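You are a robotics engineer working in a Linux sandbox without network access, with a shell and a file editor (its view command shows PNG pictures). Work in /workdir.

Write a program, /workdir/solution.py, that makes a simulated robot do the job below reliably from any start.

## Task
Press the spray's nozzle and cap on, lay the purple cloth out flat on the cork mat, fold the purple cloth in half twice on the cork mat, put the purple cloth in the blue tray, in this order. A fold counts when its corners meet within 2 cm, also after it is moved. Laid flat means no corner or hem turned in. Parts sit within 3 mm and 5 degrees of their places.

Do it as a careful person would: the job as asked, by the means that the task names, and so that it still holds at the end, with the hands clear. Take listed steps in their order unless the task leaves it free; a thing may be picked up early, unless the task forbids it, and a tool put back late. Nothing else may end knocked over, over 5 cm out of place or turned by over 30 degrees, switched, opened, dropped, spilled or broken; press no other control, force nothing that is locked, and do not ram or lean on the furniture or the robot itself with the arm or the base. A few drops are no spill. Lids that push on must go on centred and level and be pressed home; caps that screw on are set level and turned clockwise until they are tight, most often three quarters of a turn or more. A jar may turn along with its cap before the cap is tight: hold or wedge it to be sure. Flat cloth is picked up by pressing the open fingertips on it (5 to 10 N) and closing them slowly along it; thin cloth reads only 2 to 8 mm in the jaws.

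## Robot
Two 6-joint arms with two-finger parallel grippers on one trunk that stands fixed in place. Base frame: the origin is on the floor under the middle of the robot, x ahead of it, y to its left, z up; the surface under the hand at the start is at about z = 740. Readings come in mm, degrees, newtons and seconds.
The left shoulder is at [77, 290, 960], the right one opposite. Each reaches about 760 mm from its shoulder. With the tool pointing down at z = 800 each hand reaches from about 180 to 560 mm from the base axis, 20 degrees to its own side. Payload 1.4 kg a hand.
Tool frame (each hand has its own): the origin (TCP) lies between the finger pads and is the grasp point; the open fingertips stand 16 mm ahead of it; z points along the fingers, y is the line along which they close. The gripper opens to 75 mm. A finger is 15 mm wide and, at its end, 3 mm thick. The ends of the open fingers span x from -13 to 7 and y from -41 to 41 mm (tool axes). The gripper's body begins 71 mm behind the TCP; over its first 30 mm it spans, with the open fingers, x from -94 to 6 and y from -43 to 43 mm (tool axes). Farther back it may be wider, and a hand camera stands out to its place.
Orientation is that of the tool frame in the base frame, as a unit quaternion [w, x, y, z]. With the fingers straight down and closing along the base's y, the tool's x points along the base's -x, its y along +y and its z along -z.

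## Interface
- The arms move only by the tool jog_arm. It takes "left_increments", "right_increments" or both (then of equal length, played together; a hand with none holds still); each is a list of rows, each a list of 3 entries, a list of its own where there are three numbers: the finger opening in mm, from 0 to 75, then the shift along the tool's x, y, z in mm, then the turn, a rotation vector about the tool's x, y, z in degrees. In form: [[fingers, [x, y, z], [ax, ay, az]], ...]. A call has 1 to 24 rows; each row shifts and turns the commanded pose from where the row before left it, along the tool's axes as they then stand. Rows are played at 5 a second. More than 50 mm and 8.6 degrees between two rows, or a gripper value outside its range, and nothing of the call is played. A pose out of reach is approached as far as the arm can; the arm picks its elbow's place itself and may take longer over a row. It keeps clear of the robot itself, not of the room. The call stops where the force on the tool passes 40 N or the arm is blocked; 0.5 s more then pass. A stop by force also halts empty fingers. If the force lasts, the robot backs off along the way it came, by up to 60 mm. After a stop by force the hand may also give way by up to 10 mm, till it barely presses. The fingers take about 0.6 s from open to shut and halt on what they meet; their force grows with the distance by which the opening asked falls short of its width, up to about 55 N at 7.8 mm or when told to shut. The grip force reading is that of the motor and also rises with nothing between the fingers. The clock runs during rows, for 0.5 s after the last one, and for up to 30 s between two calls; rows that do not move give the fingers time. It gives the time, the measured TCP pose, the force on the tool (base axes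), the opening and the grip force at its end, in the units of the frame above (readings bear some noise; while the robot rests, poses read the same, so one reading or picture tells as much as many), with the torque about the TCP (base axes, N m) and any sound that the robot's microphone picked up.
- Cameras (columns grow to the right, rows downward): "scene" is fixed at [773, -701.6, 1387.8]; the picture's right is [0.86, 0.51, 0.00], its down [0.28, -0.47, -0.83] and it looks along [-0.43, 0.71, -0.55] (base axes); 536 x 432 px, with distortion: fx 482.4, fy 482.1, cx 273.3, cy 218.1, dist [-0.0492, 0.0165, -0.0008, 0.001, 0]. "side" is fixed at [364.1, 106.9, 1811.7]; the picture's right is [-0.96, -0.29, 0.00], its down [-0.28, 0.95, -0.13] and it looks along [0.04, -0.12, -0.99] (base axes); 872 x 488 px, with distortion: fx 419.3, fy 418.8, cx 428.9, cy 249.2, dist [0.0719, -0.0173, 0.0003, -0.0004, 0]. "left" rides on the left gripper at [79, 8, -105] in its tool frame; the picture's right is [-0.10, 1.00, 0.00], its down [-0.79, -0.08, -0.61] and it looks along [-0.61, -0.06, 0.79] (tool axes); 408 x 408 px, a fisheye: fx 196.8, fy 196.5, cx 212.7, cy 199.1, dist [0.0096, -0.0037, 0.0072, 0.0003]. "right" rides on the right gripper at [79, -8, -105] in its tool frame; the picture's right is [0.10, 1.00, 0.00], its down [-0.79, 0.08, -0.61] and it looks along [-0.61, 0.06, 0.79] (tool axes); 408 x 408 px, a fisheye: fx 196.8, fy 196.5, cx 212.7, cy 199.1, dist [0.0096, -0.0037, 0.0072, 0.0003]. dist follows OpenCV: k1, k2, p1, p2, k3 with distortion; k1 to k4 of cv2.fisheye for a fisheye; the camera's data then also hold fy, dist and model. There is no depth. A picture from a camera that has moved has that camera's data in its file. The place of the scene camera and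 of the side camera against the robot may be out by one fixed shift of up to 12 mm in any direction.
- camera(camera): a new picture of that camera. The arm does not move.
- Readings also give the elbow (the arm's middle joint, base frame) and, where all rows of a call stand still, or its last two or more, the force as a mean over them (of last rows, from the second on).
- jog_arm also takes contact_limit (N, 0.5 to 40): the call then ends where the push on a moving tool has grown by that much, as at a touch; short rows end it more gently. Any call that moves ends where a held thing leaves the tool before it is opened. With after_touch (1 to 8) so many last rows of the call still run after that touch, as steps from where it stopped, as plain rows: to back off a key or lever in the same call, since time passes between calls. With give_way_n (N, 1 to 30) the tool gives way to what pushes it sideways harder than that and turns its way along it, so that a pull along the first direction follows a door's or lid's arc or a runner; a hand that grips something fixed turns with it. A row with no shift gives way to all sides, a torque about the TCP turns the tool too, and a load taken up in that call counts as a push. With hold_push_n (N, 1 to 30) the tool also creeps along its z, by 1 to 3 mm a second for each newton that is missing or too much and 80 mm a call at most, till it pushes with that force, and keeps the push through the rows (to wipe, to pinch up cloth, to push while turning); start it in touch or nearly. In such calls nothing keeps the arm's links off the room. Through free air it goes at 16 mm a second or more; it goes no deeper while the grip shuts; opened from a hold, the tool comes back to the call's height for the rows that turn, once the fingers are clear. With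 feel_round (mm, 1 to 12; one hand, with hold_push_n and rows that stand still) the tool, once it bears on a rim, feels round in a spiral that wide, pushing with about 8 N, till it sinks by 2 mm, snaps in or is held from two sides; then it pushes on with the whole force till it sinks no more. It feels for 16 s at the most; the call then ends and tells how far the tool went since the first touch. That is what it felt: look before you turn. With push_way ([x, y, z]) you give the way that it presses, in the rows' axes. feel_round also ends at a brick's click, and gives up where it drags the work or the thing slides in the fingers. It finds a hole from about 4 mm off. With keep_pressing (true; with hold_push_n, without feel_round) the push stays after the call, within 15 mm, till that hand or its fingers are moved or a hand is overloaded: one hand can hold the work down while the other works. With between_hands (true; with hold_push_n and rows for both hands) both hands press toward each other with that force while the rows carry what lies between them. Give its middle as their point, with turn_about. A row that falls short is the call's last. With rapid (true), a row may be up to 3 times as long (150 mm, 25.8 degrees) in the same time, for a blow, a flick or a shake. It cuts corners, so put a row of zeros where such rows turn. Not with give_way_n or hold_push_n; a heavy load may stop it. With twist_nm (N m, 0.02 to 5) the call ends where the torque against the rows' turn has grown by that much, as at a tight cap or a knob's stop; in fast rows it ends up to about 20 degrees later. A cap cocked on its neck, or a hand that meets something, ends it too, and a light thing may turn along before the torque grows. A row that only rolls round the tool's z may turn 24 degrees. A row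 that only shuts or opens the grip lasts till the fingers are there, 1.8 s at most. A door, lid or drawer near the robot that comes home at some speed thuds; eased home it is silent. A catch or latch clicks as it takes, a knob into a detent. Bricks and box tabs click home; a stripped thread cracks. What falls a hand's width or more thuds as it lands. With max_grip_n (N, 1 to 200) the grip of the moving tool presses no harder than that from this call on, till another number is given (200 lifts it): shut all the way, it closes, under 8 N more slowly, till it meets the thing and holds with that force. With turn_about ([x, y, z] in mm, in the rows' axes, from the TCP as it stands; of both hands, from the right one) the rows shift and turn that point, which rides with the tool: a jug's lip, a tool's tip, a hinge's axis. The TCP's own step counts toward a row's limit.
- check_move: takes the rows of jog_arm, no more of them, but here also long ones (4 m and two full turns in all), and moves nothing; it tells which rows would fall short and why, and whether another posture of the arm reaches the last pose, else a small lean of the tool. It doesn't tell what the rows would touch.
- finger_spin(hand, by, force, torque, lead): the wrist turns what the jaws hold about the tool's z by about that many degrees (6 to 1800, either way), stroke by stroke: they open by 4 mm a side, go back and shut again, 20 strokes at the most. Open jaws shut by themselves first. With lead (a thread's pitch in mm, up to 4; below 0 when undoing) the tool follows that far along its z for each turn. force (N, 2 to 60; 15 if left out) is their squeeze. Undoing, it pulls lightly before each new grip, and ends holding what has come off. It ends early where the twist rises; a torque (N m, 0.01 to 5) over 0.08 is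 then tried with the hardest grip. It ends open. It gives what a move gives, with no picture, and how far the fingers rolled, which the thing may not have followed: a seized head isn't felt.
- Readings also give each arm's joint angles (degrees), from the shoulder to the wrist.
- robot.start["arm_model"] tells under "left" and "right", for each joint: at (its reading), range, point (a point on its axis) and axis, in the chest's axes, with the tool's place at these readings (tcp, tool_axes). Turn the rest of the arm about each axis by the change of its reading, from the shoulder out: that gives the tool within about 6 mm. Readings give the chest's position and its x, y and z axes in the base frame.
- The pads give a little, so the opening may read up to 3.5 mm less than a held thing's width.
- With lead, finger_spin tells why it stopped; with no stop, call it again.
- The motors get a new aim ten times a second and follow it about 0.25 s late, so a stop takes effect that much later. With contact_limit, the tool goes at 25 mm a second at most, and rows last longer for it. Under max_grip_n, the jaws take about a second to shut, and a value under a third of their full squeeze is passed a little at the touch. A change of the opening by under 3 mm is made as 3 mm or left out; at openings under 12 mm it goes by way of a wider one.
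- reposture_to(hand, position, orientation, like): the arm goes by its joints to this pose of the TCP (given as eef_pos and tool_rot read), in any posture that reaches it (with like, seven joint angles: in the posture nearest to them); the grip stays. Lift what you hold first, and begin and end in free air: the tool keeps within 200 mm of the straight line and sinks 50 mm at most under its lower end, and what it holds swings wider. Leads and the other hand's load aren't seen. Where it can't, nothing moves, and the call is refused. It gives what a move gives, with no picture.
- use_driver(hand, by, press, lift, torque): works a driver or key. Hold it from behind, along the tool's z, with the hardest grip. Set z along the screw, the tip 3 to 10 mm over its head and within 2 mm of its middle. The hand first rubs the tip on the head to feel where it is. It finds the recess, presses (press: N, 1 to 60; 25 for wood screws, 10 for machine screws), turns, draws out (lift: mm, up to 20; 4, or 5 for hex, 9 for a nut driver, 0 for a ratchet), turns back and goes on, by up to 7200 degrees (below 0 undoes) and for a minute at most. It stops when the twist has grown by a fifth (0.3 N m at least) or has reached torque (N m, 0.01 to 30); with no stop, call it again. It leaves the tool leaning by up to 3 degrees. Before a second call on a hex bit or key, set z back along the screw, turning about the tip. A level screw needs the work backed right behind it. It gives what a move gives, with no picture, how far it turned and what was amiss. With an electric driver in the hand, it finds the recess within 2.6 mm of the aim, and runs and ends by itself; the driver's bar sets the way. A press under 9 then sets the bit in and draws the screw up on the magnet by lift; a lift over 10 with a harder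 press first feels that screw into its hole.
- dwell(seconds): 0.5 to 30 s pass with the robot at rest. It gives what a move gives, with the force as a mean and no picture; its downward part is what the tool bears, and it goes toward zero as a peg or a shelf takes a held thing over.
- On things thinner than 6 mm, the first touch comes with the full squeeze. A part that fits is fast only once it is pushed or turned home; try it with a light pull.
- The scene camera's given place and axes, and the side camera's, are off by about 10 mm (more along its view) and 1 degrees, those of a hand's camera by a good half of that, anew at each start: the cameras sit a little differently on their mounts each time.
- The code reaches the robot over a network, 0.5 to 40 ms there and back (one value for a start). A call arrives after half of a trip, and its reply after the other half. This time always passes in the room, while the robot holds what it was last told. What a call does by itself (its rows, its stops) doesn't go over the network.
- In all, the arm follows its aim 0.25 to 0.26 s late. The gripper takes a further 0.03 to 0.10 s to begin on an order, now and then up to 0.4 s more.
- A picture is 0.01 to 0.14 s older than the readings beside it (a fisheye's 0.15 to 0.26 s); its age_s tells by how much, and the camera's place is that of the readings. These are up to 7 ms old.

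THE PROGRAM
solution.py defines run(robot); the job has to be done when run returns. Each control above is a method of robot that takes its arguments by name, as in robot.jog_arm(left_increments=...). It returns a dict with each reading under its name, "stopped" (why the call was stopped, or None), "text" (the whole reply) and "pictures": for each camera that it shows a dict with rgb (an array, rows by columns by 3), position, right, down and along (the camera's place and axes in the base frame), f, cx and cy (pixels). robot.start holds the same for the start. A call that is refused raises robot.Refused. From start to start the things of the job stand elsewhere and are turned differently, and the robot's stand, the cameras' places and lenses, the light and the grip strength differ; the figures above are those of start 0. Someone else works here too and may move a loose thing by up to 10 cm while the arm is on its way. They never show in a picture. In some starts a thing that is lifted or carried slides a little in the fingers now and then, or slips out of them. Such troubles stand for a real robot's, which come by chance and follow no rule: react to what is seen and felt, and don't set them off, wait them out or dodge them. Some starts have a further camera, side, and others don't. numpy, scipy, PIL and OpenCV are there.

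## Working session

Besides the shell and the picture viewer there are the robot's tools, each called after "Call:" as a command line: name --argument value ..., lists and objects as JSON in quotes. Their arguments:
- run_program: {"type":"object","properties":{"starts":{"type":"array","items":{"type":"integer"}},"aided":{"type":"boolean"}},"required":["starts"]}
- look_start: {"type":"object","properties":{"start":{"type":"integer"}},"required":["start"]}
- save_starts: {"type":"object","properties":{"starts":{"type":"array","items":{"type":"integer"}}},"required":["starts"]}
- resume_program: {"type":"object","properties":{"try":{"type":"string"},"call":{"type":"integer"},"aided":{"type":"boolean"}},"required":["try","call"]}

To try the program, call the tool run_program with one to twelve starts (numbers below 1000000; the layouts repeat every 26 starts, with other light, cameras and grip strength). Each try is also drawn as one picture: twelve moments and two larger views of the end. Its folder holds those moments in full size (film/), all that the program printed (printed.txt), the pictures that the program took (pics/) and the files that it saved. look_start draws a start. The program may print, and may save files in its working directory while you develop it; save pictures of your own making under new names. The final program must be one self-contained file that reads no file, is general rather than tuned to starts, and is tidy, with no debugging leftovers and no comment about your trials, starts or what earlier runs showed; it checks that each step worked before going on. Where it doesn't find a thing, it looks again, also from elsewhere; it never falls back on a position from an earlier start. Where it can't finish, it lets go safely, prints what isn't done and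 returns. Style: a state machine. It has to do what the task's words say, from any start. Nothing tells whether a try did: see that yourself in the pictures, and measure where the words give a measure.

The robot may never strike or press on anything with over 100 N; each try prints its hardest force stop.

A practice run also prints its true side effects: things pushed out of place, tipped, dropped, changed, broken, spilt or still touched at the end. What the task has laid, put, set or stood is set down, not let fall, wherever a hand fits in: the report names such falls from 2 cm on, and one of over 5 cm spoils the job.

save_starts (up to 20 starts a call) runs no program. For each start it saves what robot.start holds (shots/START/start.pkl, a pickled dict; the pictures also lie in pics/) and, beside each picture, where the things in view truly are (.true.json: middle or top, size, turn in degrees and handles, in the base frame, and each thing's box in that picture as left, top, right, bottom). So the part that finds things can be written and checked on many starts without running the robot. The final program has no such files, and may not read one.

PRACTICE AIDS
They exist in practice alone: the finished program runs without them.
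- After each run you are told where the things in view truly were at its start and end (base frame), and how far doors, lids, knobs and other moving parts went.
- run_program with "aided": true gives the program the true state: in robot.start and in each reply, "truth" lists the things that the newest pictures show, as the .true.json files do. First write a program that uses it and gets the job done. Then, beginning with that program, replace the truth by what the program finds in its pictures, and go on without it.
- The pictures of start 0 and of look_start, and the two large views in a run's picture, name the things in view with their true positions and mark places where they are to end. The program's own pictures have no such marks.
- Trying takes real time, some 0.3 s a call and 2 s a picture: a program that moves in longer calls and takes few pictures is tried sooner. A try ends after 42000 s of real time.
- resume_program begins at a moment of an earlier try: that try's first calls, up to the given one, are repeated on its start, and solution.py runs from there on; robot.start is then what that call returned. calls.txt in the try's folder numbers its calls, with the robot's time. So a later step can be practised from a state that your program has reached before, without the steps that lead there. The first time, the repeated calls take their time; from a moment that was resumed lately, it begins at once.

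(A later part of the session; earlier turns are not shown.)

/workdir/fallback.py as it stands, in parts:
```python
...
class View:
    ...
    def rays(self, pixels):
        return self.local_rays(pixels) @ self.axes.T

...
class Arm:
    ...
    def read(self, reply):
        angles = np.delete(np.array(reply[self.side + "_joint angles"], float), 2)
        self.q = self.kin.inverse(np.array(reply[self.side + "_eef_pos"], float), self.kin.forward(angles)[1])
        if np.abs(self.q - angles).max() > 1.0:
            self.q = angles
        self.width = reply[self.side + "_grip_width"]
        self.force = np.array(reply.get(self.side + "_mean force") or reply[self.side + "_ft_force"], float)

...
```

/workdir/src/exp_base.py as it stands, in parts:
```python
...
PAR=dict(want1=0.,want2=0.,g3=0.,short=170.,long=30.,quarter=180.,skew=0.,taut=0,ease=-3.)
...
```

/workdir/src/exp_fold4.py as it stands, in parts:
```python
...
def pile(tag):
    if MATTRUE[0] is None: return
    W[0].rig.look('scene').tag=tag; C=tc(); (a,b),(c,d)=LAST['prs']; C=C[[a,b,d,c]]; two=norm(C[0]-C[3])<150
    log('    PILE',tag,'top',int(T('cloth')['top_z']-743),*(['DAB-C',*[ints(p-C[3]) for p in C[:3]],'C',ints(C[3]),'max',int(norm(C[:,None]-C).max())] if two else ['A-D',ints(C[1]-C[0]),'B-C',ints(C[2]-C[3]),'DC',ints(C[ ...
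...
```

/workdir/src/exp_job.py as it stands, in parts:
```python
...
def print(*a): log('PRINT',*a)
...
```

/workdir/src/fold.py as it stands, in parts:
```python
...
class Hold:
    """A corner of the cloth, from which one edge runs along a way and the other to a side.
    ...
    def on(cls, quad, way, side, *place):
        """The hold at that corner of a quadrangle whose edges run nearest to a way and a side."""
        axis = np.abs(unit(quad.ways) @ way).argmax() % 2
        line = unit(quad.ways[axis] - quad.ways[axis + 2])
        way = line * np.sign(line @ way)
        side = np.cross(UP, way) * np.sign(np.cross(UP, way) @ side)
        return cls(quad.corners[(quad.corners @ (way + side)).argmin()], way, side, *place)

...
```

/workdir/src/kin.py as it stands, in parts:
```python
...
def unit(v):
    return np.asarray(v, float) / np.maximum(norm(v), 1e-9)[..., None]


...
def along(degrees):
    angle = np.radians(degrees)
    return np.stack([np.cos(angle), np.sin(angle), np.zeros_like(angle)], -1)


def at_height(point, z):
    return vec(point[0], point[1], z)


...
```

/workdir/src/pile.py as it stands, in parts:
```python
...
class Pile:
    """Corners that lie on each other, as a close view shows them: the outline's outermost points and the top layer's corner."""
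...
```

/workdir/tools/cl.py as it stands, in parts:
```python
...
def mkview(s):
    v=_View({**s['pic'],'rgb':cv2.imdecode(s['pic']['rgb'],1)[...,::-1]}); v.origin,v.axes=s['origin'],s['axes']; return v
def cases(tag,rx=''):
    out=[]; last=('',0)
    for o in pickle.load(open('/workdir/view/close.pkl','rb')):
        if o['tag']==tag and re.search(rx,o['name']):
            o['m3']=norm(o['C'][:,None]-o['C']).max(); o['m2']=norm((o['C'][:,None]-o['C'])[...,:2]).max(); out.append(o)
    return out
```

```bash
cd /workdir; grep -n "def slide2" -A32 src/exp_diag3.py; cat tools/pv.py; cat tools/cz.py; cat tools/final.py; cat src/dev.py
```

```text
2:def slide2(rig, arm, hold, posture, o):
3-    way, dip, push, lead = hold.way, o.get('dip',1.6), o.get('push',20.), o.get('lead',3.)
4-    def pose(opening, height, ahead=0.0, d=dip):
5-        axes = from_rotvec(np.cross(way, UP) * np.degrees(d / max(opening, 16.0))) @ posture
6-        return tip_pose(hold.pin + way * (ahead - opening / 2.0) + UP * (height - (dip if d>0 else dip+d*min(opening/16.,1.)) / 2.0), axes)
7-    def command(goal, force):
8-        give = arm.kin.deflection(arm.q, arm.LINK_GIVE + arm.MOTOR_GIVE) * -force
9-        return goal[0] + aim - hov[0] + give[:3], from_rotvec(give[3:]) @ aim_axes @ hov[1].T @ goal[1]
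10-    drag=o.get('drag',0.); first = hold.depth + o.get('out',10.) + drag
11-    hov = pose(first, 14.0)
12-    rig.play({arm: path(arm.aimed, hov, 15.0) + [None]}, {arm: [first]})
13-    for _ in range(2): settle(rig, {arm: hov})
14-    aim, aim_axes = arm.aimed
15-    rows = [(first, height, 0.0, dip, push * share) for height, share in zip([7.0] + [2.0] * 5, (0.0, 0.0, 0.5, 1.0, 1.0, 1.0))]
16-    if drag:
17-        rows = rows[:2]+[(first, 2.0, a, 0.6, 7.0) for a in (0.,0.,.4*drag,.8*drag,1.2*drag,1.2*drag)]+[(first, 2.0, drag, dip, push*sh) for sh in (.7,1.,1.)]
18-    n=len(rows)
19-    for k, opening in enumerate(np.linspace(first, SHUT, 10+2*bool(drag))[1:]):
20-        share = np.interp(opening, o.get('ease',(4.0, 16.0)), (0.25, 1.0))
21-        d = dip*share + np.interp(opening,*o['lift']) if 'lift' in o else dip*share
22-        rows.append((opening, 2.0, drag + lead * min(k + 1, 3) * share + o.get('on',0.)*min(k+1,6)/6, d, push * share))
23-    cmds = [command(pose(*row[:4]), row[4]) for row in rows]
24-    cuts, text = [0,len(rows)], []
25-    for a, b in zip(cuts, cuts[1:]):
26-        while a<b: a+=slip_row(rig.play({arm: cmds[a:b] + [None] * (3 if b == len(rows) else 0)}, {arm: [row[0] for row in rows[a:b]]}, exact=True, max_grip_n=200.0)) or 99
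27-        tip = tip_of(arm.pose); y = arm.axes[:, 1] * np.sign(arm.axes[:, 1] @ way)
28-        r, p = (tip + s * y * arm.width / 2 - hold.corner for s in (-1, 1))
29-        t=''
30-        if o.get('pics') and MATTRUE[0] is not None: rig.look('scene'); t=at_corner(hold)
31-        text.append(f'w{arm.width:.0f} pin{p@way:.0f},{p@hold.side:.0f} dip{p[2]-r[2]:.1f} F{arm.force@way:.0f},{arm.force[2]:.0f} {t}')
32-    log('    steps',yt(posture),' | '.join(text))
33-
34-def trial(self):
# usage: pv.py tag [regex] : verifier overlays; env SEL, VIEWS, PAR
exec(open('/workdir/tools/cl.py').read()); exec(open('/workdir/src/pile.py').read())
PAR.update(k=4.,floor=.015,near=45.,fan=(20.,45.,70.),seed=40.); PAR.update(eval('dict('+os.environ.get('PAR','')+')'))
ims=[];lab=[]
K=sorted(cases(sys.argv[1],*sys.argv[2:]),key=lambda o:o['m2'])
class Q: pass
for o in eval('K'+os.environ.get('SEL','')):
    q=Q(); q.corners=o['quad']; q.ways=np.roll(q.corners,-1,0)-q.corners; h=Hold.on(q,along(90.),along(180.),0.); res=[]
    for k in eval(os.environ.get('VIEWS','1,0')):
        if k>=len(o['views']): continue
        v=mkview(o['views'][k]); z=750.; p=Pile(v,h,z); res.append(round(p.spread))
        steps=np.arange(-35.,55.,.4); P=h.grid(steps,steps,z)
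        im=v.sample(v.image,P)[...,::-1]*190; pur=v.sample(purple(v.image),P)>.5
        g=im.sum(-1); m=np.median(g[pur]); im[pur]=np.clip(128+(g[pur]/m-1)*260,0,255)[:,None]; im=np.uint8(np.clip(im,0,255)).copy()
        px=lambda c:(int(c[1]/.4),int(c[0]/.4))
        for c in p.rim: cv2.circle(im,px(c),0,(255,0,255),-1)
        for c in p.points: cv2.circle(im,px(c),5,(255,255,255),1)
        for w,col in zip(v.on_plane(v.project(o['C']),z)-h.corner,[(0,255,0),(0,255,255),(255,128,0),(0,0,255)]): cv2.circle(im,px((w@h.way+35,w@h.side+35)),2,col,-1)
        ims.append(im); lab.append(f"{o['name'][4:]} {o['m2']:.0f}/{o['m3']:.0f} >{p.spread:.0f}")
    print(f"{o['m2']:.0f}/{o['m3']:.0f}>{res}".replace(' ',''),end=' ')
mont(ims,'view/a.png',8,225,lab)
# usage: cz.py RUNGLOB.. : collect close views into /workdir/view/close.pkl (list of dicts: name, tag, views, corners D A B C, quad)
exec(open('/workdir/tools/ck.py').read())
import re
out=pickle.load(open('/workdir/view/close.pkl','rb')) if os.path.exists('/workdir/view/close.pkl') else []
have={o['name'] for o in out}
for r in sys.argv[1:]:
  for d in sorted(glob.glob(f'/workdir/runs/{r}')):
    try: S,mat=shots(d.split('/')[-1])
    except Exception as e: print(d,'no shots'); continue
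    prs=[(int(re.match(r'\[(\d+)',l)[1]),eval(re.search(r'MISS1 (\S+)',l)[1])) for l in open(d+'/dev.txt') if 'MISS1' in l]
    cur=None; sur=[]
    def slim(v): return dict(pic={**v.pic,'rgb':cv2.imencode('.png',v.bgr)[1]},origin=v.origin,axes=v.axes,tag=v.tag)
    for v in S:
        t=v.tag or ''
        if t.startswith('survey_'):
            if cur: sur=[]
            cur=None; sur=sur[-1:]+[v]
        if t.startswith('close_') and v.fisheye:
            if cur is None:
                (D,A),(C,B)=[p for n,p in prs if n<=v.n][-1]
                cur=dict(name=d.split('/')[-1].replace('_start','/')+f':{v.n}',tag=t[6:],views=[],survey=[slim(s) for s in sur],C=tru(v,mat,'cloth','own_corners')[[D,A,B,C]],quad=v.mount[0])
                if cur['name'] not in have: out.append(cur)
            cur['views'].append(slim(v))
pickle.dump(out,open('/workdir/view/close.pkl','wb')); print(len(out),{t:sum(o['tag']==t for o in out) for t in {o['tag'] for o in out}})
# strip-dev build: writes /workdir/final.py (copy to solution.py to run)
import ast,re,subprocess,sys,os
os.chdir('/workdir')
parts='kin view calib arm plan parts spray clothsee cloth fold job main'.split()
src=''.join(open(f'src/{p}.py').read() for p in parts)
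DEV=set('log st misalign spy show mark before rel tag draw held lying both stack nip pile note'.split())
G={}
os.chdir('/tmp'); exec(src+''.join(open(f'/workdir/src/{p}.py').read() for p in 'dev exp_base exp_job exp_fold3 exp_fold4'.split()),G); os.chdir('/workdir')
PAR=G['PAR']
if len(sys.argv)>1: PAR.update(eval(sys.argv[1]))
lines=src.split('\n'); drop=set(); keep=set()
for n in ast.walk(ast.parse(src)):
    if isinstance(n,ast.stmt):
        if isinstance(n,ast.Expr) and isinstance(n.value,ast.Call) and isinstance(n.value.func,ast.Name) and n.value.func.id in DEV: drop|=set(range(n.lineno,n.end_lineno+1))
        else: keep.add(n.lineno)
assert not drop&keep,[lines[i-1] for i in drop&keep]
out='\n'.join(l for i,l in enumerate(lines,1) if i not in drop)
out,n=re.subn(r'''PAR\[['"](\w+)['"]\]''',lambda m:repr(PAR[m[1]]),out)
open('final.py','w').write(out)
tree=ast.parse(out); import builtins
defined={n.id for n in ast.walk(tree) if isinstance(n,ast.Name) and isinstance(n.ctx,ast.Store)}|{n.name for n in ast.walk(tree) if isinstance(n,(ast.FunctionDef,ast.ClassDef,ast.ExceptHandler))}|{n.arg for n in ast.walk(tree) if isinstance(n,ast.arg)}|{(a.asname or a.name) for n in ast.walk(tree) if isinstance(n,(ast.Import,ast.ImportFrom)) for a in n.names}
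used={n.id for n in ast.walk(tree) if isinstance(n,ast.Name) and isinstance(n.ctx,ast.Load)}
attrs={n.attr for n in ast.walk(tree) if isinstance(n,ast.Attribute)}
print('lines',out.count('\n'),'PAR inlined',n,'undefined',used-defined-set(dir(builtins)))
print('unused',sorted(x for x in defined-used-attrs if x and x not in('run','_')))
print('long lines',sum(len(l)>150 for l in out.split('\n')))
import time,types,pickle,os,io,builtins,traceback
np.set_printoptions(precision=1,suppress=True,linewidth=160)
_log=open('dev.txt','w')
NCALL=[0];CALLS=[]
def log(*a):
    builtins.print(f'[{NCALL[0]}]',*[np.round(x,2) if isinstance(x,float) else x for x in a],file=_log,flush=True)
class Wrap:
    def __init__(s,robot): s.r=robot;s.start=robot.start;s.Refused=robot.Refused;s.truth={};s.note(robot.start);s.pics=[];s.rig=None
    def note(s,r):
        for t in r.get('truth') or []:
            if 'centre' in t or t['name'] not in s.truth: s.truth[t['name']]=t
    def __getattr__(s,n):
        def f(**k):
            r=getattr(s.r,n)(**k);NCALL[0]+=1;s.note(r)
            if n!='camera': CALLS.append((NCALL[0],n,k,{a:b for a,b in r.items() if a not in('pictures','truth','text')}))
            if r.get('stopped'): log('STOP',n,r['stopped'])
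            for l in r.get('text','').split('\n'):
                if l and not l.startswith(('t:','left_','right_','chest','left joints','right joints','stopped in row','stops so far','hardest press')) and n!='camera': log('TEXT',l[:300])
            return r
        return f
SHOTS=[]
_View=View
class View(_View):
    def __init__(s,p):
        super().__init__(p); s.pic=p; s.n=NCALL[0]; s.tag=''
        w=W[0]
        if w is not None:
            s.truth=dict(w.truth)
            if w.rig is not None and w.rig.mat is not None: s.arms={a.side:(a.pose,a.width,a.q,a.model.camera_mount()) for a in w.rig.arms}
        SHOTS.append(s)
        if len(SHOTS)>12: SHOTS[-12]=types.SimpleNamespace(**{k:v for k,v in SHOTS[-12].__dict__.items() if k!='image' and (k!='pic' or SHOTS[-12].tag or globals().get('ALLSHOTS'))})
W=[None]
def dump():
    rig=W[0].rig
    for s in SHOTS:
        if hasattr(s,'pic') and s.pic['rgb'].ndim==3:
            s.pic=dict(s.pic,rgb=cv2.imencode('.png' if s.fisheye and not s.tag.startswith(('corner','survey_look')) else '.jpg',np.ascontiguousarray(s.pic['rgb'][...,::-1]))[1].ravel())
    pickle.dump(({a:b for a,b in W[0].start.items() if a not in('pictures','truth','text')},CALLS),open('calls.pkl','wb'))
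    pickle.dump(dict(mat=(rig.mat.centre,rig.mat.axes) if rig and rig.mat else None,shots=[{k:v for k,v in s.__dict__.items() if k in('pic','n','tag','truth','arms','origin','axes','mount')} for s in SHOTS if s.tag or globals().get('ALLSHOTS')]),open('shots.pkl','wb'))
def T(name):
    return [t for n,t in W[0].truth.items() if name in n][0]
def world(p):
    m=W[0].rig.mat
    return m.centre+(np.array(p,float)-MATTRUE[0])@m.axes.T
MATTRUE=[None]
class _P(pickle.Pickler):
    def persistent_id(s,o): return 'robot' if o is W[0] else None
    def reducer_override(s,o):
        if isinstance(o,type) and globals().get(o.__name__) is o and o.__name__ in MINE: return _cls,(o.__name__,)
        return NotImplemented
def _cls(n): return globals()[n]
def _enc(o,seen):
    if o is W[0]: return ('@robot',)
    if isinstance(o,type): return ('@cls',o.__name__)
    if type(o).__name__ in MINE:
        if id(o) in seen: return ('@ref',id(o))
        seen.add(id(o)); return ('@obj',type(o).__name__,id(o),_enc({k:v for k,v in o.__dict__.items() if k not in('reply','pic','truth','seen','arms0','recheck')},seen))
    if isinstance(o,dict): return ('@dict',[(_enc(k,seen),_enc(v,seen)) for k,v in o.items()])
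    if isinstance(o,list): return [_enc(v,seen) for v in o]
    if isinstance(o,tuple): return ('@tup',[_enc(v,seen) for v in o])
    return o
def _dec(o,seen):
    if isinstance(o,list): return [_dec(v,seen) for v in o]
    if isinstance(o,tuple):
        if o[0]=='@robot': return W[0]
        if o[0]=='@cls': return globals()[o[1]]
        if o[0]=='@ref': return seen[o[1]]
        if o[0]=='@tup': return tuple(_dec(v,seen) for v in o[1])
        if o[0]=='@dict': return {_dec(k,seen):_dec(v,seen) for k,v in o[1]}
        x=seen[o[2]]=object.__new__(globals()[o[1]]);x.__dict__.update(_dec(o[3],seen));return x
    return o
class _Mine:
    def __contains__(s,n): return isinstance(globals().get(n),type) and getattr(globals()[n],'__module__','')==Rig.__module__ and n!='Wrap'
MINE=_Mine()
def checkpoint(name,extra=None):
    rig=W[0].rig
    rig.left.play([None])
    W[0].truth['@last']={k:v for k,v in LAST.items() if k in('prs','before')}
    pickle.dump((_enc((rig,extra),set()),NCALL[0],MATTRUE[0],W[0].truth),open(f'ck_{rig.reply["t"]:.1f}.pkl','wb'))
    log('CHECKPOINT',name,'t',rig.reply['t'],'call',NCALL[0])
def begin(robot):
    W[0]=w=Wrap(robot)
    if robot.start['t']>0:
        import glob
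        fs=sorted(glob.glob(f'/workdir/runs/*/ck_{robot.start["t"]:.1f}.pkl'))
        for f in fs[::-1]:
            st,NCALL[0],MATTRUE[0],tr=pickle.load(open(f,'rb'))
            rig,extra=_dec(st,{})
            if norm(rig.right.kin.forward(rig.right.q)[0]-robot.start['right_eef_pos'])<1.5: break
        else: raise SystemExit('no checkpoint '+str(fs))
        w.truth={**tr,**w.truth};LAST.update(tr.get('@last',{}));w.rig=rig;[a.resync(False) for a in rig.arms];rig.reply=robot.start
        return rig,extra
    if 'cork mat' in w.truth: MATTRUE[0]=np.array(w.truth['cork mat']['top'])
    return None,None
def run(robot):
    rig,extra=begin(robot)
    try: experiment(W[0],rig,extra)
    except Exception:
        log(traceback.format_exc()); builtins.print('EXC',traceback.format_exc()[-100:])
    finally: dump()
```

```bash
cd /workdir; cat src/view.py; cat src/arm.py; python3 tools/line.py 119_ | cut -c1-420
```

```text
# ---------------------------------------------------------------- cameras

class View:
    """One picture with its lens and its place in the base frame."""

    def __init__(self, picture):
        self.image = balanced(np.asarray(picture["rgb"]))
        self.origin = np.array(picture["position"], float)
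        axes = np.column_stack([picture["right"], picture["down"], picture["along"]])
        self.axes = Rotation.from_matrix(axes).as_matrix()
        self.focal = vec(picture["f"], picture.get("fy", picture["f"]))
        self.centre = vec(picture["cx"], picture["cy"])
        self.dist = np.array(picture.get("dist", np.zeros(5)), float)
        self.fisheye = picture.get("model") == "fisheye"

    def pixels(self, local):
        """Pixels of points given in the camera's own axes."""
        x, y, z = np.moveaxis(np.asarray(local, float), -1, 0)
        k = self.dist
        if self.fisheye:
            r = np.maximum(np.hypot(x, y), 1e-9)
            t = np.minimum(np.arctan2(r, z), 1.6)
            s = t * (1 + t * t * (k[0] + t * t * (k[1] + t * t * (k[2] + t * t * k[3])))) / r
            u, v = x * s, y * s
        else:
            z = np.maximum(z, 1e-3)
            x, y = np.clip(x / z, -1.8, 1.8), np.clip(y / z, -1.8, 1.8)
            r2 = np.minimum(x * x + y * y, 2.0)
            s = 1 + r2 * (k[0] + r2 * (k[1] + r2 * k[4]))
            u = x * s + 2 * k[2] * x * y + k[3] * (r2 + 2 * x * x)
            v = y * s + k[2] * (r2 + 2 * y * y) + 2 * k[3] * x * y
        return np.stack([u, v], -1) * self.focal + self.centre

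    def local_rays(self, pixels):
        """Unit directions of pixels in the camera's own axes."""
        uv = (np.asarray(pixels, float) - self.centre) / self.focal
        k = self.dist
        if self.fisheye:
            r = np.maximum(np.linalg.norm(uv, axis=-1, keepdims=True), 1e-9)
            t = r
            for _ in range(8):
                t = r / (1 + t * t * (k[0] + t * t * (k[1] + t * t * (k[2] + t * t * k[3]))))
            return np.concatenate([uv / r * np.sin(t), np.cos(t)], -1)
        xy, one = uv, np.ones_like(uv[..., :1])
        for _ in range(8):
            xy = xy + uv - (self.pixels(np.concatenate([xy, one], -1)) - self.centre) / self.focal
        rays = np.concatenate([xy, one], -1)
        return rays / np.linalg.norm(rays, axis=-1, keepdims=True)

    def project(self, points):
        return self.pixels((np.asarray(points, float) - self.origin) @ self.axes)

    def shows(self, pixels):
        """Whether pixels lie inside the picture and the lens's circle."""
        inside = ((pixels > 1.0) & (pixels < np.array(self.image.shape[1::-1]) - 2.0)).all(-1)
        return inside & ((norm((pixels - self.centre) / self.focal) < 1.08) | (not self.fisheye))

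    def rays(self, pixels):
        return self.local_rays(pixels) @ self.axes.T

    def on_plane(self, pixels, z):
        rays = self.rays(pixels)
        return self.origin + rays * ((z - self.origin[2]) / np.minimum(rays[..., 2:], -1e-3))

    def sample(self, image, points, fill=0):
        """An image's values where a grid of base-frame points appears in it."""
        uv = self.project(points).astype(np.float32)
        return cv2.remap(image, uv[..., 0], uv[..., 1], cv2.INTER_LINEAR, borderValue=fill)


# ---------------------------------------------------------------- arms

class Failed(Exception):
    """A step did not work; the message says what was seen or felt."""


class GiveUp(Exception):
    """The job cannot be finished; the message says why."""


def path(start, end, step=30.0, turn=7.0):
    """Evenly spaced poses on the straight way from one pose to another, without the first."""
    spin = to_rotvec(start[1].T @ end[1])
    count = int(np.ceil(max(1.0, norm(end[0] - start[0]) / step, norm(spin) / turn)))
    return [(start[0] + (end[0] - start[0]) * k / count, start[1] @ from_rotvec(spin * k / count))
            for k in range(1, count + 1)]


class Arm:
    """One arm. Its point and axes are the true pose of the tool, as far as the model knows it."""

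    LINK_GIVE = vec(0.04, 0.04, 0.05, 0.5, 0.7, 0.7)
    MOTOR_GIVE = vec(0.15, 0.125, 0.125, 1.8, 2.2, 2.5)

    def __init__(self, rig, side, start):
        self.rig, self.side = rig, side
        self.kin = Kinematics(start["arm_model"][side], start["chest position"])
        self.read(start)
        camera = View(start["pictures"][side])
        point, axes = self.aim = self.kin.forward(self.q)
        self.model = TrueArm(self.kin, (axes.T @ (camera.origin - point), axes.T @ camera.axes))
        self.grip = min(self.width, OPEN)
        self.held, self.unloaded = None, []

    def read(self, reply):
        angles = np.delete(np.array(reply[self.side + "_joint angles"], float), 2)
        self.q = self.kin.inverse(np.array(reply[self.side + "_eef_pos"], float), self.kin.forward(angles)[1])
        if np.abs(self.q - angles).max() > 1.0:
            self.q = angles
        self.width = reply[self.side + "_grip_width"]
        self.force = np.array(reply.get(self.side + "_mean force") or reply[self.side + "_ft_force"], float)

    @property
    def pose(self):
        return self.model.tool(self.q)

    @property
    def point(self):
        return self.pose[0]

    @property
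    def axes(self):
        return self.pose[1]

    @property
    def aimed(self):
        """The true pose that the motors are told to hold."""
        return self.model.tool(self.kin.inverse(*self.aim))

    def resync(self, lost, exact=False):
        """Keep the notion of the commanded pose near the measured one: stops and limits change it."""
        point, axes = self.kin.forward(self.q)
        miss, turn = point - self.aim[0], to_rotvec(self.aim[1].T @ axes)
        share = 1.0 if lost else 0.0 if exact else 1.0 if norm(miss) > 20.0 or norm(turn) > 6.0 else 0.15
        self.aim = self.aim[0] + share * miss, self.aim[1] @ from_rotvec(share * turn)

    def margin(self, point, axes):
        return self.kin.margin(self.model.joints(point, axes))

    def rows(self, poses, grips):
        """Rows that take the commanded pose through true poses, and the commanded pose after each."""
        rows, aims = [], [self.aim]
        for pose, grip in zip(poses, grips):
            point, axes = aims[-1]
            goal = aims[-1] if pose is None else self.kin.forward(self.model.joints(*pose))
            shift, turn = axes.T @ (goal[0] - point), to_rotvec(axes.T @ goal[1])
            shift, turn = shift / max(1.0, norm(shift) / 49.0), turn / max(1.0, norm(turn) / 8.5)
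            rows.append([float(np.clip(grip, 0.0, OPEN)), shift.tolist(), turn.tolist()])
            aims.append((point + axes @ shift, axes @ from_rotvec(turn)))
        return rows, aims[1:]

    def play(self, poses, grips=None, **options):
        return self.rig.play({self: poses}, None if grips is None else {self: grips}, **options)

    def move(self, point, axes=None, step=30.0, grip=None, **options):
        start = self.aimed
        poses = path(start, (np.asarray(point, float), start[1] if axes is None else axes), step)
        return self.play(poses, None if grip is None else [grip] * len(poses), **options)

    def shift(self, by, **options):
        return self.move(self.aimed[0] + by, **options)

    def sink(self, goal, axes, most=3.0, step=2.5, onward=False):
        """Go straight down to a point in short steps, or till the push passes most (N), gives way or something snaps.

        Under a push the soft joints would swing the tool aside, so the command leads against that.
        It starts in free air unless it goes onward from a touch. Returns the push, the height and whether it snapped."""
        self.unloaded = self.unloaded if onward else []
        point, push, peak, snapped = self.point, 3.0 * onward, 0.0, False
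        for _ in range(70):
            give = vec(0.0, 0.0, -np.clip(point[2] - goal[2], 0.5, step), 0.0, 0.0, 0.0)
            if push:
                give = self.kin.deflection(self.q, self.LINK_GIVE + self.MOTOR_GIVE)
                give *= -min(3.0, 4.0 / give[2])
            lean = to_rotvec(axes @ self.axes.T) - self.kin.deflection(self.q, self.LINK_GIVE)[3:] * push
            lean *= 0.25 * (norm(lean) > 1.5)
            aside = at_height(goal - point, 0.0) * (0.8 if push else 0.45)
            aimed = self.aimed
            stopped = self.play([(aimed[0] + give[:3] + aside, from_rotvec(give[3:] + lean) @ aimed[1]), None, None], exact=True, pushing=True)
            recent = self.unloaded[-8:] or [self.force[2]]
            push = self.force[2] - np.median(recent)
            if push < np.clip(np.ptp(recent) + 1.5, 3.0, 6.0):
                self.unloaded.append(self.force[2])
                push = 0.0
            point = self.point + self.kin.deflection(self.q, self.LINK_GIVE)[:3] * push
            peak, snapped = max(peak, push), "snap" in str(self.rig.reply.get("heard"))
            log('      sink', round(push, 1), point - goal, self.force, snapped)
            if snapped or stopped or push > most or peak > max(push + 6.0, 9.0) or point[2] < goal[2] + 0.4:
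                break
            if push and norm((point - goal)[:2]) > 7.0:
                break
        return push, point[2], snapped

    def fingers(self, opening, rows=1, **options):
        openings = np.linspace(min(self.width, OPEN), opening, rows + 1)[1:]
        return self.play([None] * rows, openings, **options)

    def glimpse(self):
        """The hand camera's view, placed by the arm's model alone: best for seeing things against the hand."""
        self.play([None] * 2)
        view = View(self.rig.picture(self.side))
        view.origin, view.axes = self.model.camera(self.q)
        return view

    def look(self):
        """The hand camera's view, placed by the mat. A view from a new posture also refines the model."""
        view = self.glimpse()
        if all(np.abs(pose[0] - self.q).max() > 5.0 for pose in self.model.poses):
            self.model.learn(view, self.q, self.width, self.rig.mat)
        view.origin, view.axes = self.model.camera(self.q)
        self.rig.mat.locate(view, (0.25, 1.5))
        return view


class Rig:
    """The robot: both arms and the fixed cameras."""

    def __init__(self, robot):
        self.robot = robot
        self.left, self.right = self.arms = [Arm(self, side, robot.start) for side in ("left", "right")]
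        self.fixed = {name: None for name in ("scene", "side") if name in robot.start["pictures"]}
        self.mat = self.tray = None
        self.posts = {}

    def picture(self, name):
        return self.robot.camera(camera=name)["pictures"][name]

    def look(self, name):
        """A fixed camera's view, placed by the mat the first time that it shows the mat well."""
        view = View(self.picture(name))
        if self.fixed[name] is not None:
            view.origin, view.axes = self.fixed[name]
        elif self.mat.locate(view, (1.0, 15.0)) is not None:
            self.fixed[name] = view.origin, view.axes
        view.placed = self.fixed[name] is not None
        return view

    def play(self, poses, grips=None, exact=False, pushing=False, **options):
        """Play poses (None: stay) and openings for one arm or both. Returns why it stopped, if that was a slip or came of pushing."""
        grips = grips or {}
        count = max(len(p) for p in poses.values())
        plans = {}
        for arm, way in poses.items():
            openings = list(grips.get(arm, [arm.grip]))
            plans[arm] = arm.rows(list(way) + [None] * (count - len(way)), openings + openings[-1:] * count)
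        for first in range(0, count, 24):
            rows = {arm.side + "_increments": plan[0][first:first + 24] for arm, plan in plans.items()}
            self.reply = self.robot.jog_arm(**rows, **options)
            for arm in self.arms:
                arm.read(self.reply)
            for arm, (played, aims) in plans.items():
                last = min(first + 24, count) - 1
                arm.grip, arm.aim = played[last][0], aims[last]
                arm.resync(bool(self.reply["stopped"]) or "hold_push_n" in options, exact)
            stopped = self.reply["stopped"]
            if stopped and not pushing and "left the tool" not in stopped:
                raise Failed(stopped)
            if stopped:
                return stopped
        return None
119/4 26 F 36 R> 74 R< 94 R> 98 R< 96 |328s M1[2,1,-2][7,-1,-1] M2:18 !pulled M2:16 F 40 R> 95 |587s M1[7,10,-12][0,-8,-13] !pulled M1[6,8,-13][0,-7,-12] M2:44 F 28 R> 50 R< 66 R> 98 |939s M1[19,12,3][10,4,-5] !pulled M1[19,11,2][0,-1,-2] p> 98 |1109s M1[-2,13,-17][15,2,-13] !pulled M1[-1,11,-18][8,-1,-13] M2:25 !pulled M2:25
119/7 28 F 42 R< 37 p> 56 p< 73 R> 98 R< 98 |396s M1[5,-4,-3][-1,1,-2] M2:25 F 37 R> 52 R< 98 |645s M1[6,-4,0][2,-4,-11] M2:39 !pulled M2:41 F 36 R> 44 R< 58 R> 50 p< 79 R> 95 |1127s M1[2,18,1][10,4,-10] !pulled M1[-7,11,-1][9,1,-9] M2:31 !pulled M2:27
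119/8 30 F 34 R< 45 R> 93 |208s M1[24,10,-23][-9,-20,-3] !pulled M1[16,11,-19][-7,-16,-4] p> 48 R< 57 R> 92 R< 96 |541s M1[-2,0,-3][-22,-11,-2] !pulled M1[-2,0,-3][-22,-7,-2] p> 53 R< 63 R> 93 R< 97 R> 94 R< 95 R> 95 R< 96 R> 93 R< 95 R> 96 R< 96 R>
119/9 26 F 34 R> 96 |156s M1[11,1,-2][11,4,-11] !pulled M1[11,1,-2][13,6,-3] M2:35 !pulled M2:37 F 46 R< 52 R> 96 R< 96 |546s M1[-13,6,-4][1,-1,-1] M2:23 !pulled M2:20 F 22 p> 21 p< 28 R> 39 R< 49 R> 93 R< 93 R> 97 R< 97 R> 96 R< 97 R>
119/11 27 F 36 R> 54 R> 97 |219s M1[7,1,-3][10,7,-3] !pulled M1[7,1,-3][3,7,0] M2:26 !pulled M2:24 F 40 R> 40 p> 46 R> 70 R< 97 |633s M1[5,-2,-4][-7,8,-2] M2:36 !pulled M2:41 F 28 R> 44 R< 53 R> 99 R< 99 |1042s M1[7,8,-37][49,-2,1] !pulled M1[7,6,-31][50,-3,1] p> 98 |1192s !_not_where_it_was_seen 29 R>
119/12 30 F 29 R< 44 R !cloth_left_the_fingers 49 p> 41 p< 47 p> 85 R< 97 R> 97 |493s M1[7,7,-7][4,-1,-3] !pulled M1[7,6,-8][4,-1,-3] p> 62 R !_now_the_measured_one) 37 p< 58 R> 71 p> 75 R< 98 R> 99 |983s M1[-6,3,-9][11,7,-5] !pulled M1[-5,2,-9][8,5,-5] p> 96 |1134s M1[9,1,-6][12,4,-5] !pulled M1[9,0,-4][10,4,-6] M2:39 !pulled
119/14 26 F 32 R> 75 p> 96 R< 98 |271s M1[0,15,-10][20,-1,-3] !pulled M1[0,13,-10][19,-1,-3] p> 94 R< 99 |475s M1[7,3,-3][-8,-7,8] p !_(it_left_the_fingers) 35 R> 45 R< 83 R> 99 R< 92 R> 95 |826s M1[15,6,-9][3,3,-8] !pulled M1[15,4,-9][2,3,-9] M2:51 !pulled M2:51 F 49 R< 54 p> 54 p< 54 p> 55 p<
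119/15 29 F 38 R> 54 R< 97 R !_now_the_measured_one) 30 p> 35 p< 40 p> 63 F 30 R> 67 R< 98 |636s M1[-3,0,-5][1,-15,-14] !pulled M1[-2,0,-4][4,-13,-14] M2:30 !pulled M2:31 F 35 R> 48 R> 97 R< 97 |1012s M1[-13,14,0][-7,5,-10] !pulled M1[-21,11,0][-7,5,-10] p> 54 R> 93 |1204s M1[-22,14,-14][-2,-2,-3] !pulled M1[-23,12,-13][-2,-2,-3]
119/16 29 F 34 R !_(it_left_the_fingers) 28 p> 35 p< 66 p> 93 R< 98 |402s M1[14,8,-6][3,-3,-4] !pulled M1[13,7,-6][3,-3,-4] M2:30 !pulled M2:27 F 35 R> 87 R< 96 |775s M1[-13,2,0][2,4,-2] M2:36 !pulled M2:32 F 38 R> 47 R< 49 p> 62 R< 93 R> 97 |1214s M1[16,-2,-10][4,-2,1] !pulled M1[7,-1,-12][4,-2,1]
119/19 28 F 33 R< 39 R> 77 p< 95 R> 93 R< 98 |365s M1[-3,2,-7][18,-9,-12] !pulled M1[-2,2,-6][16,-8,-11] M2:21 !pulled M2:20 F 55 R> 69 p !_now_the_measured_one) 35 p< 47 R> 95 R< 98 |852s M1[-1,2,-6][11,-4,-13] !pulled M1[-1,2,-6][9,-5,-14] p> 94 R< 95 R> 98 |1120s M1[-18,6,0][-36,-10,4] !pulled M1[-18,6,0][-36,-9,5] p> 53 R<
119/20 29 F 42 R< 37 p> 75 R< 98 |276s M1[9,7,-10][3,3,-2] !pulled M1[11,7,-8][3,3,-2] M2:31 F 24 R> 47 R> 90 R< 96 |655s M1[0,4,-2][8,5,-1] M2:27 !pulled M2:18 F 40 R> 48 R> 87 R< 97 |1005s M1[-12,3,-11][7,-2,-2] M2:23 !pulled M2:26 F 39 R> 47
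119/25 25 F 35 R< 67 R> 97 |208s M1[-2,-7,1][5,2,-2] p> 56 p> 61 p< 89 R> 98 |482s M1[9,5,-13][-18,-11,-12] !pulled M1[10,4,-14][-16,-7,-8] M2:29 !pulled M2:33 F 37 R> 94 R< 99 |807s M1[1,2,-1][3,-3,-2] M2:40 F 29 R> 44 R> 55 R< 98 |1155s M1[3,-2,-5][10,-14,-15] !pulled M1[2,-1,-4][9,-12,-15] p> 98 |1293s
```

```bash
cd /workdir; cat tools/cl.py; cat > /tmp/t1.py <<'E'
exec(open('/workdir/tools/cl.py').read()); exec(open('/workdir/src/pile.py').read())
PAR.update(k=4.,floor=.015,near=45.,fan=(20.,45.,70.),seed=40.)
class Q: pass
for o in sorted(cases('fold2'),key=lambda o:o['m3']):
    q=Q(); q.corners=o['quad']; q.ways=np.roll(q.corners,-1,0)-q.corners; h=Hold.on(q,along(90.),along(180.),0.); res=[];rays=[]
    for k in range(len(o['views'])):
        v=mkview(o['views'][k])
        try: p=Pile(v,h,750.)
        except Failed: res.append(None); continue
        c=p.points[-1]-35; w=at_height(h.corner,750.)+c[0]*h.way+c[1]*h.side; rays.append((v.origin,unit(w-v.origin))); res.append((round(p.spread),int(np.degrees(np.arcsin(-rays[-1][1][2])))))
    def meet(R):
        M=[np.eye(3)-np.outer(u,u) for _,u in R]; return np.linalg.solve(sum(M),sum(m@p for m,(p,_) in zip(M,R)))
    C=o['C']
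    print(o['name'][4:],f"{o['m2']:.0f}/{o['m3']:.0f}",res,'z',round(meet(rays[:2])[2]-C[3,2]),'true',[np.round([(c-C[3])@h.way,(c-C[3])@h.side,c[2]-C[3,2]]).astype(int).tolist() for c in C[:3]])
E
time tools/py /tmp/t1.py | tr -d ' ' | sed 's/true/ /;s/z/ z/;s/\[(/ /'
```

```text
exec(open('/workdir/tools/ck.py').read())
import re
def mkview(s):
    v=_View({**s['pic'],'rgb':cv2.imdecode(s['pic']['rgb'],1)[...,::-1]}); v.origin,v.axes=s['origin'],s['axes']; return v
def cases(tag,rx=''):
    out=[]; last=('',0)
    for o in pickle.load(open('/workdir/view/close.pkl','rb')):
        if o['tag']==tag and re.search(rx,o['name']):
            o['m3']=norm(o['C'][:,None]-o['C']).max(); o['m2']=norm((o['C'][:,None]-o['C'])[...,:2]).max(); out.append(o)
    return out
4:33315/16 54,40),(14,84),(14,52)] z52 [[8,-6,6],[-3,0,5],[-1,6,0]]
4:30914/18 23,49),(16,83),(16,51)] z16 [[9,-6,12],[-3,1,11],[1,6,0]]
19:34712/20 23,51),(12,81),(14,52)] z15 [[9,3,18],[-3,2,12],[-2,6,8]]
9:44517/21 19,52),(13,83),(13,54)] z10 [[6,4,19],[-3,-10,8],[-2,1,0]]
19:32312/22 23,50),(14,81),(15,51)] z17 [[10,3,19],[-2,2,12],[-1,7,9]]
9:42218/24 26,51),(13,85),(19,51)] z14 [[9,6,21],[-3,-8,11],[-1,2,1]]
11:26424/25 30,51),(25,81),(24,52)] z7 [[13,-9,6],[3,-6,4],[-9,1,1]]
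7:30925/25 51,51),(9,83),(44,52)] z9 [[4,-6,10],[-2,-11,8],[20,-15,-3]]
4:84823/25 52,40),(14,80),(13,51)] z49 [[18,-1,18],[-4,-10,14],[0,8,12]]
4:82525/26 51,41),(17,81),(3,48)] z47 [[20,-1,16],[-3,-10,14],[2,8,13]]
11:24027/27 29,51),(29,81),(29,52)] z6 [[15,-10,5],[4,-6,4],[-9,1,1]]
7:82714/27 27,50),(17,81),(13,52)] z12 [[3,14,23],[-8,5,15],[-5,7,0]]
16:39827/27 47,42),(41,70),(36,58)] z18 [[12,-22,7],[-1,-13,10],[3,3,2]]
25:39628/29 27,48),(31,78),(32,53)] z28 [[19,-20,9],[13,-18,0],[1,-12,6]]
15:46023/30 29,63),(22,79),(23,52)] z21 [[23,-5,19],[2,3,9],[16,2,13]]
16:37426/30 47,42),(49,69),(40,58)] z9 [[15,-22,15],[3,-16,17],[3,2,2]]
7:80323/31 25,50),(24,81),(13,53)] z16 [[-5,23,21],[-13,13,16],[-4,7,0]]
15:48321/32 19,66),(23,78),(11,51)] z-29 [[21,0,24],[2,-6,6],[13,-1,11]]
16:58924/33 50,44),(33,75),(29,55)] z34 [[17,16,23],[1,-2,7],[0,0,1]]
25:42031/33 38,61),(32,78),(25,54)] z25 [[19,-25,12],[11,-18,0],[1,-12,6]]
9:20436/36 29,54),(31,81),(44,66)] z0 [[13,-26,0],[-9,-6,1],[1,8,3]]
11:47837/37 31,49),(31,81),(39,53)] z15 [[2,-37,1],[-23,-20,-7],[-8,-10,0]]
16:56528/37 52,44),(48,72),(25,54)] z11 [[16,23,24],[0,0,8],[-1,1,2]]
9:22738/38 27,53),(27,83),(45,67)] z-2 [[10,-28,-2],[-9,-8,-1],[2,9,2]]
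7:48736/40 35,52),(40,79),(1,46)] z3 [[15,-16,3],[-17,-2,20],[18,-8,4]]
12:81030/40 29,46),(40,75),(40,53)] z23 [[18,-22,27],[-8,-8,16],[10,-4,6]]
25:61440/40 31,52),(33,81),(16,55)] z4 [[-5,-8,0],[-14,2,3],[22,-16,0]]
11:50241/41 30,48),(27,80),(28,53)] z15 [[-2,-41,6],[-26,-28,-3],[-11,-13,-3]]
7:51139/42 37,52),(40,79),(3,49)] z4 [[13,-18,1],[-19,1,18],[18,-9,3]]
4:47844/45 44,48),(44,80),(50,54)] z10 [[0,2,11],[-22,12,0],[14,-14,5]]
14:62551/52 47,48),(56,77),(37,60)] z3 [[10,-10,8],[-12,9,-3],[21,-30,-9]]
14:60151/52 45,48),(56,78),(40,61)] z4 [[12,-12,7],[-12,8,-2],[21,-31,-9]]
real	0m4.747s
user	0m3.806s
sys	0m0.429s
```

```bash
cd /workdir; VIEWS=1,0 SEL='[:16]' tools/py tools/pv.py fold2
```

```text
12/20>[12,23] 12/22>[14,23] 14/18>[16,23] 14/27>[17,27] 15/16>[14,54] 17/21>[13,19] 18/24>[13,26] 21/32>[23,19] 23/25>[14,52] 23/30>[22,29] 23/31>[24,25] 24/25>[25,30] 24/33>[33,50] 25/26>[17,51] 25/25>[9,51] 26/30>[49,47] 
```

View /workdir/view/a.png

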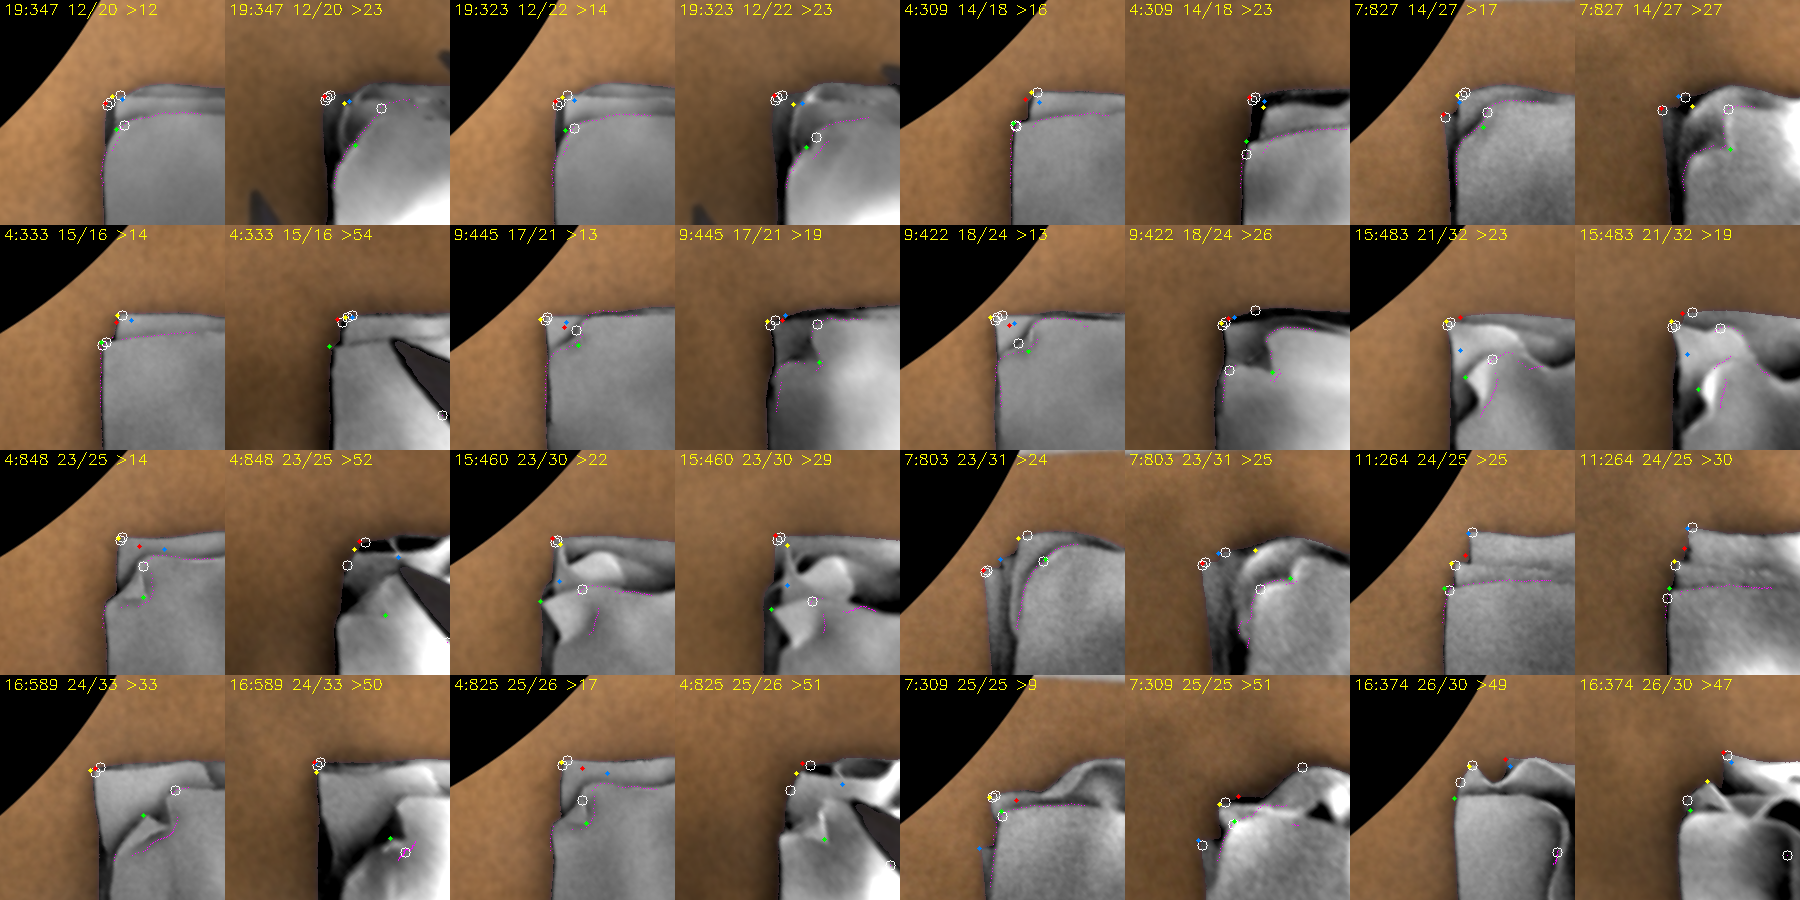

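```bash
cd /workdir; grep -n "def pat\|def iron\|def wipe\|def smooth\|def flatten" -A22 src/fold_ctx21.py src/fold_ctx22.py src/fold_ctx20.py | cut -d- -f3- | head -90
```

```text
src/fold_ctx22.py:176:def smooth(rig, arm, spot, shift):
    """Press the fingertips on the top layer and slide it over those beneath."""
    costs = 0.1 * np.abs(wrap(YAWS - outward(arm, spot))) + np.abs(TILTS - 10.0) + strain(arm, *tip_pose(spot + shift, POSTURES))
    postures, cost = best_postures({arm: spot}, {arm: POSTURES}, {arm: costs}, (0.0, 60.0))
    if cost > 1000.0:
        raise Failed("the cloth's corner is out of reach")
    glide(rig, {each: tip_pose(spot + UP * 70.0, postures[arm]) if each is arm else home(each) for each in rig.arms}, {arm: [14.0]})
    lower(rig, {arm: spot}, postures, 14.0, 16.0, 2)
    stroke(rig, {arm: shift}, (14.0, 14.0), PAR['push6'])
    log('   smooth', arm.side, yt(postures[arm]), ints(shift), ints(tip_of(arm.pose) - spot), ints(arm.force))
    rise(rig, [arm], UP * 60.0)


def fold_away(rig, holds, goals, pull):
    """Draw the cloth nearer by its held near corners, and lay these on the far ones."""
    def go(starts, ends, stages, step=16.0):
        """Stages are shares of the ways from starts to ends, heights and leans."""
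        carry(rig, {arm: [starts[arm] + (ends[arm] - starts[arm]) * share + UP * height for share, height, _ in stages] for arm in holds},
              {arm: [leaning(postures[arm], -back, lean) for *_, lean in stages] for arm in holds}, step)

    def ends():
        return {arm: goal.pin + goal.way * PAR['back1'] - goal.side * PAR['out1'][arm is rig.right] for arm, goal in goals.items()}
```

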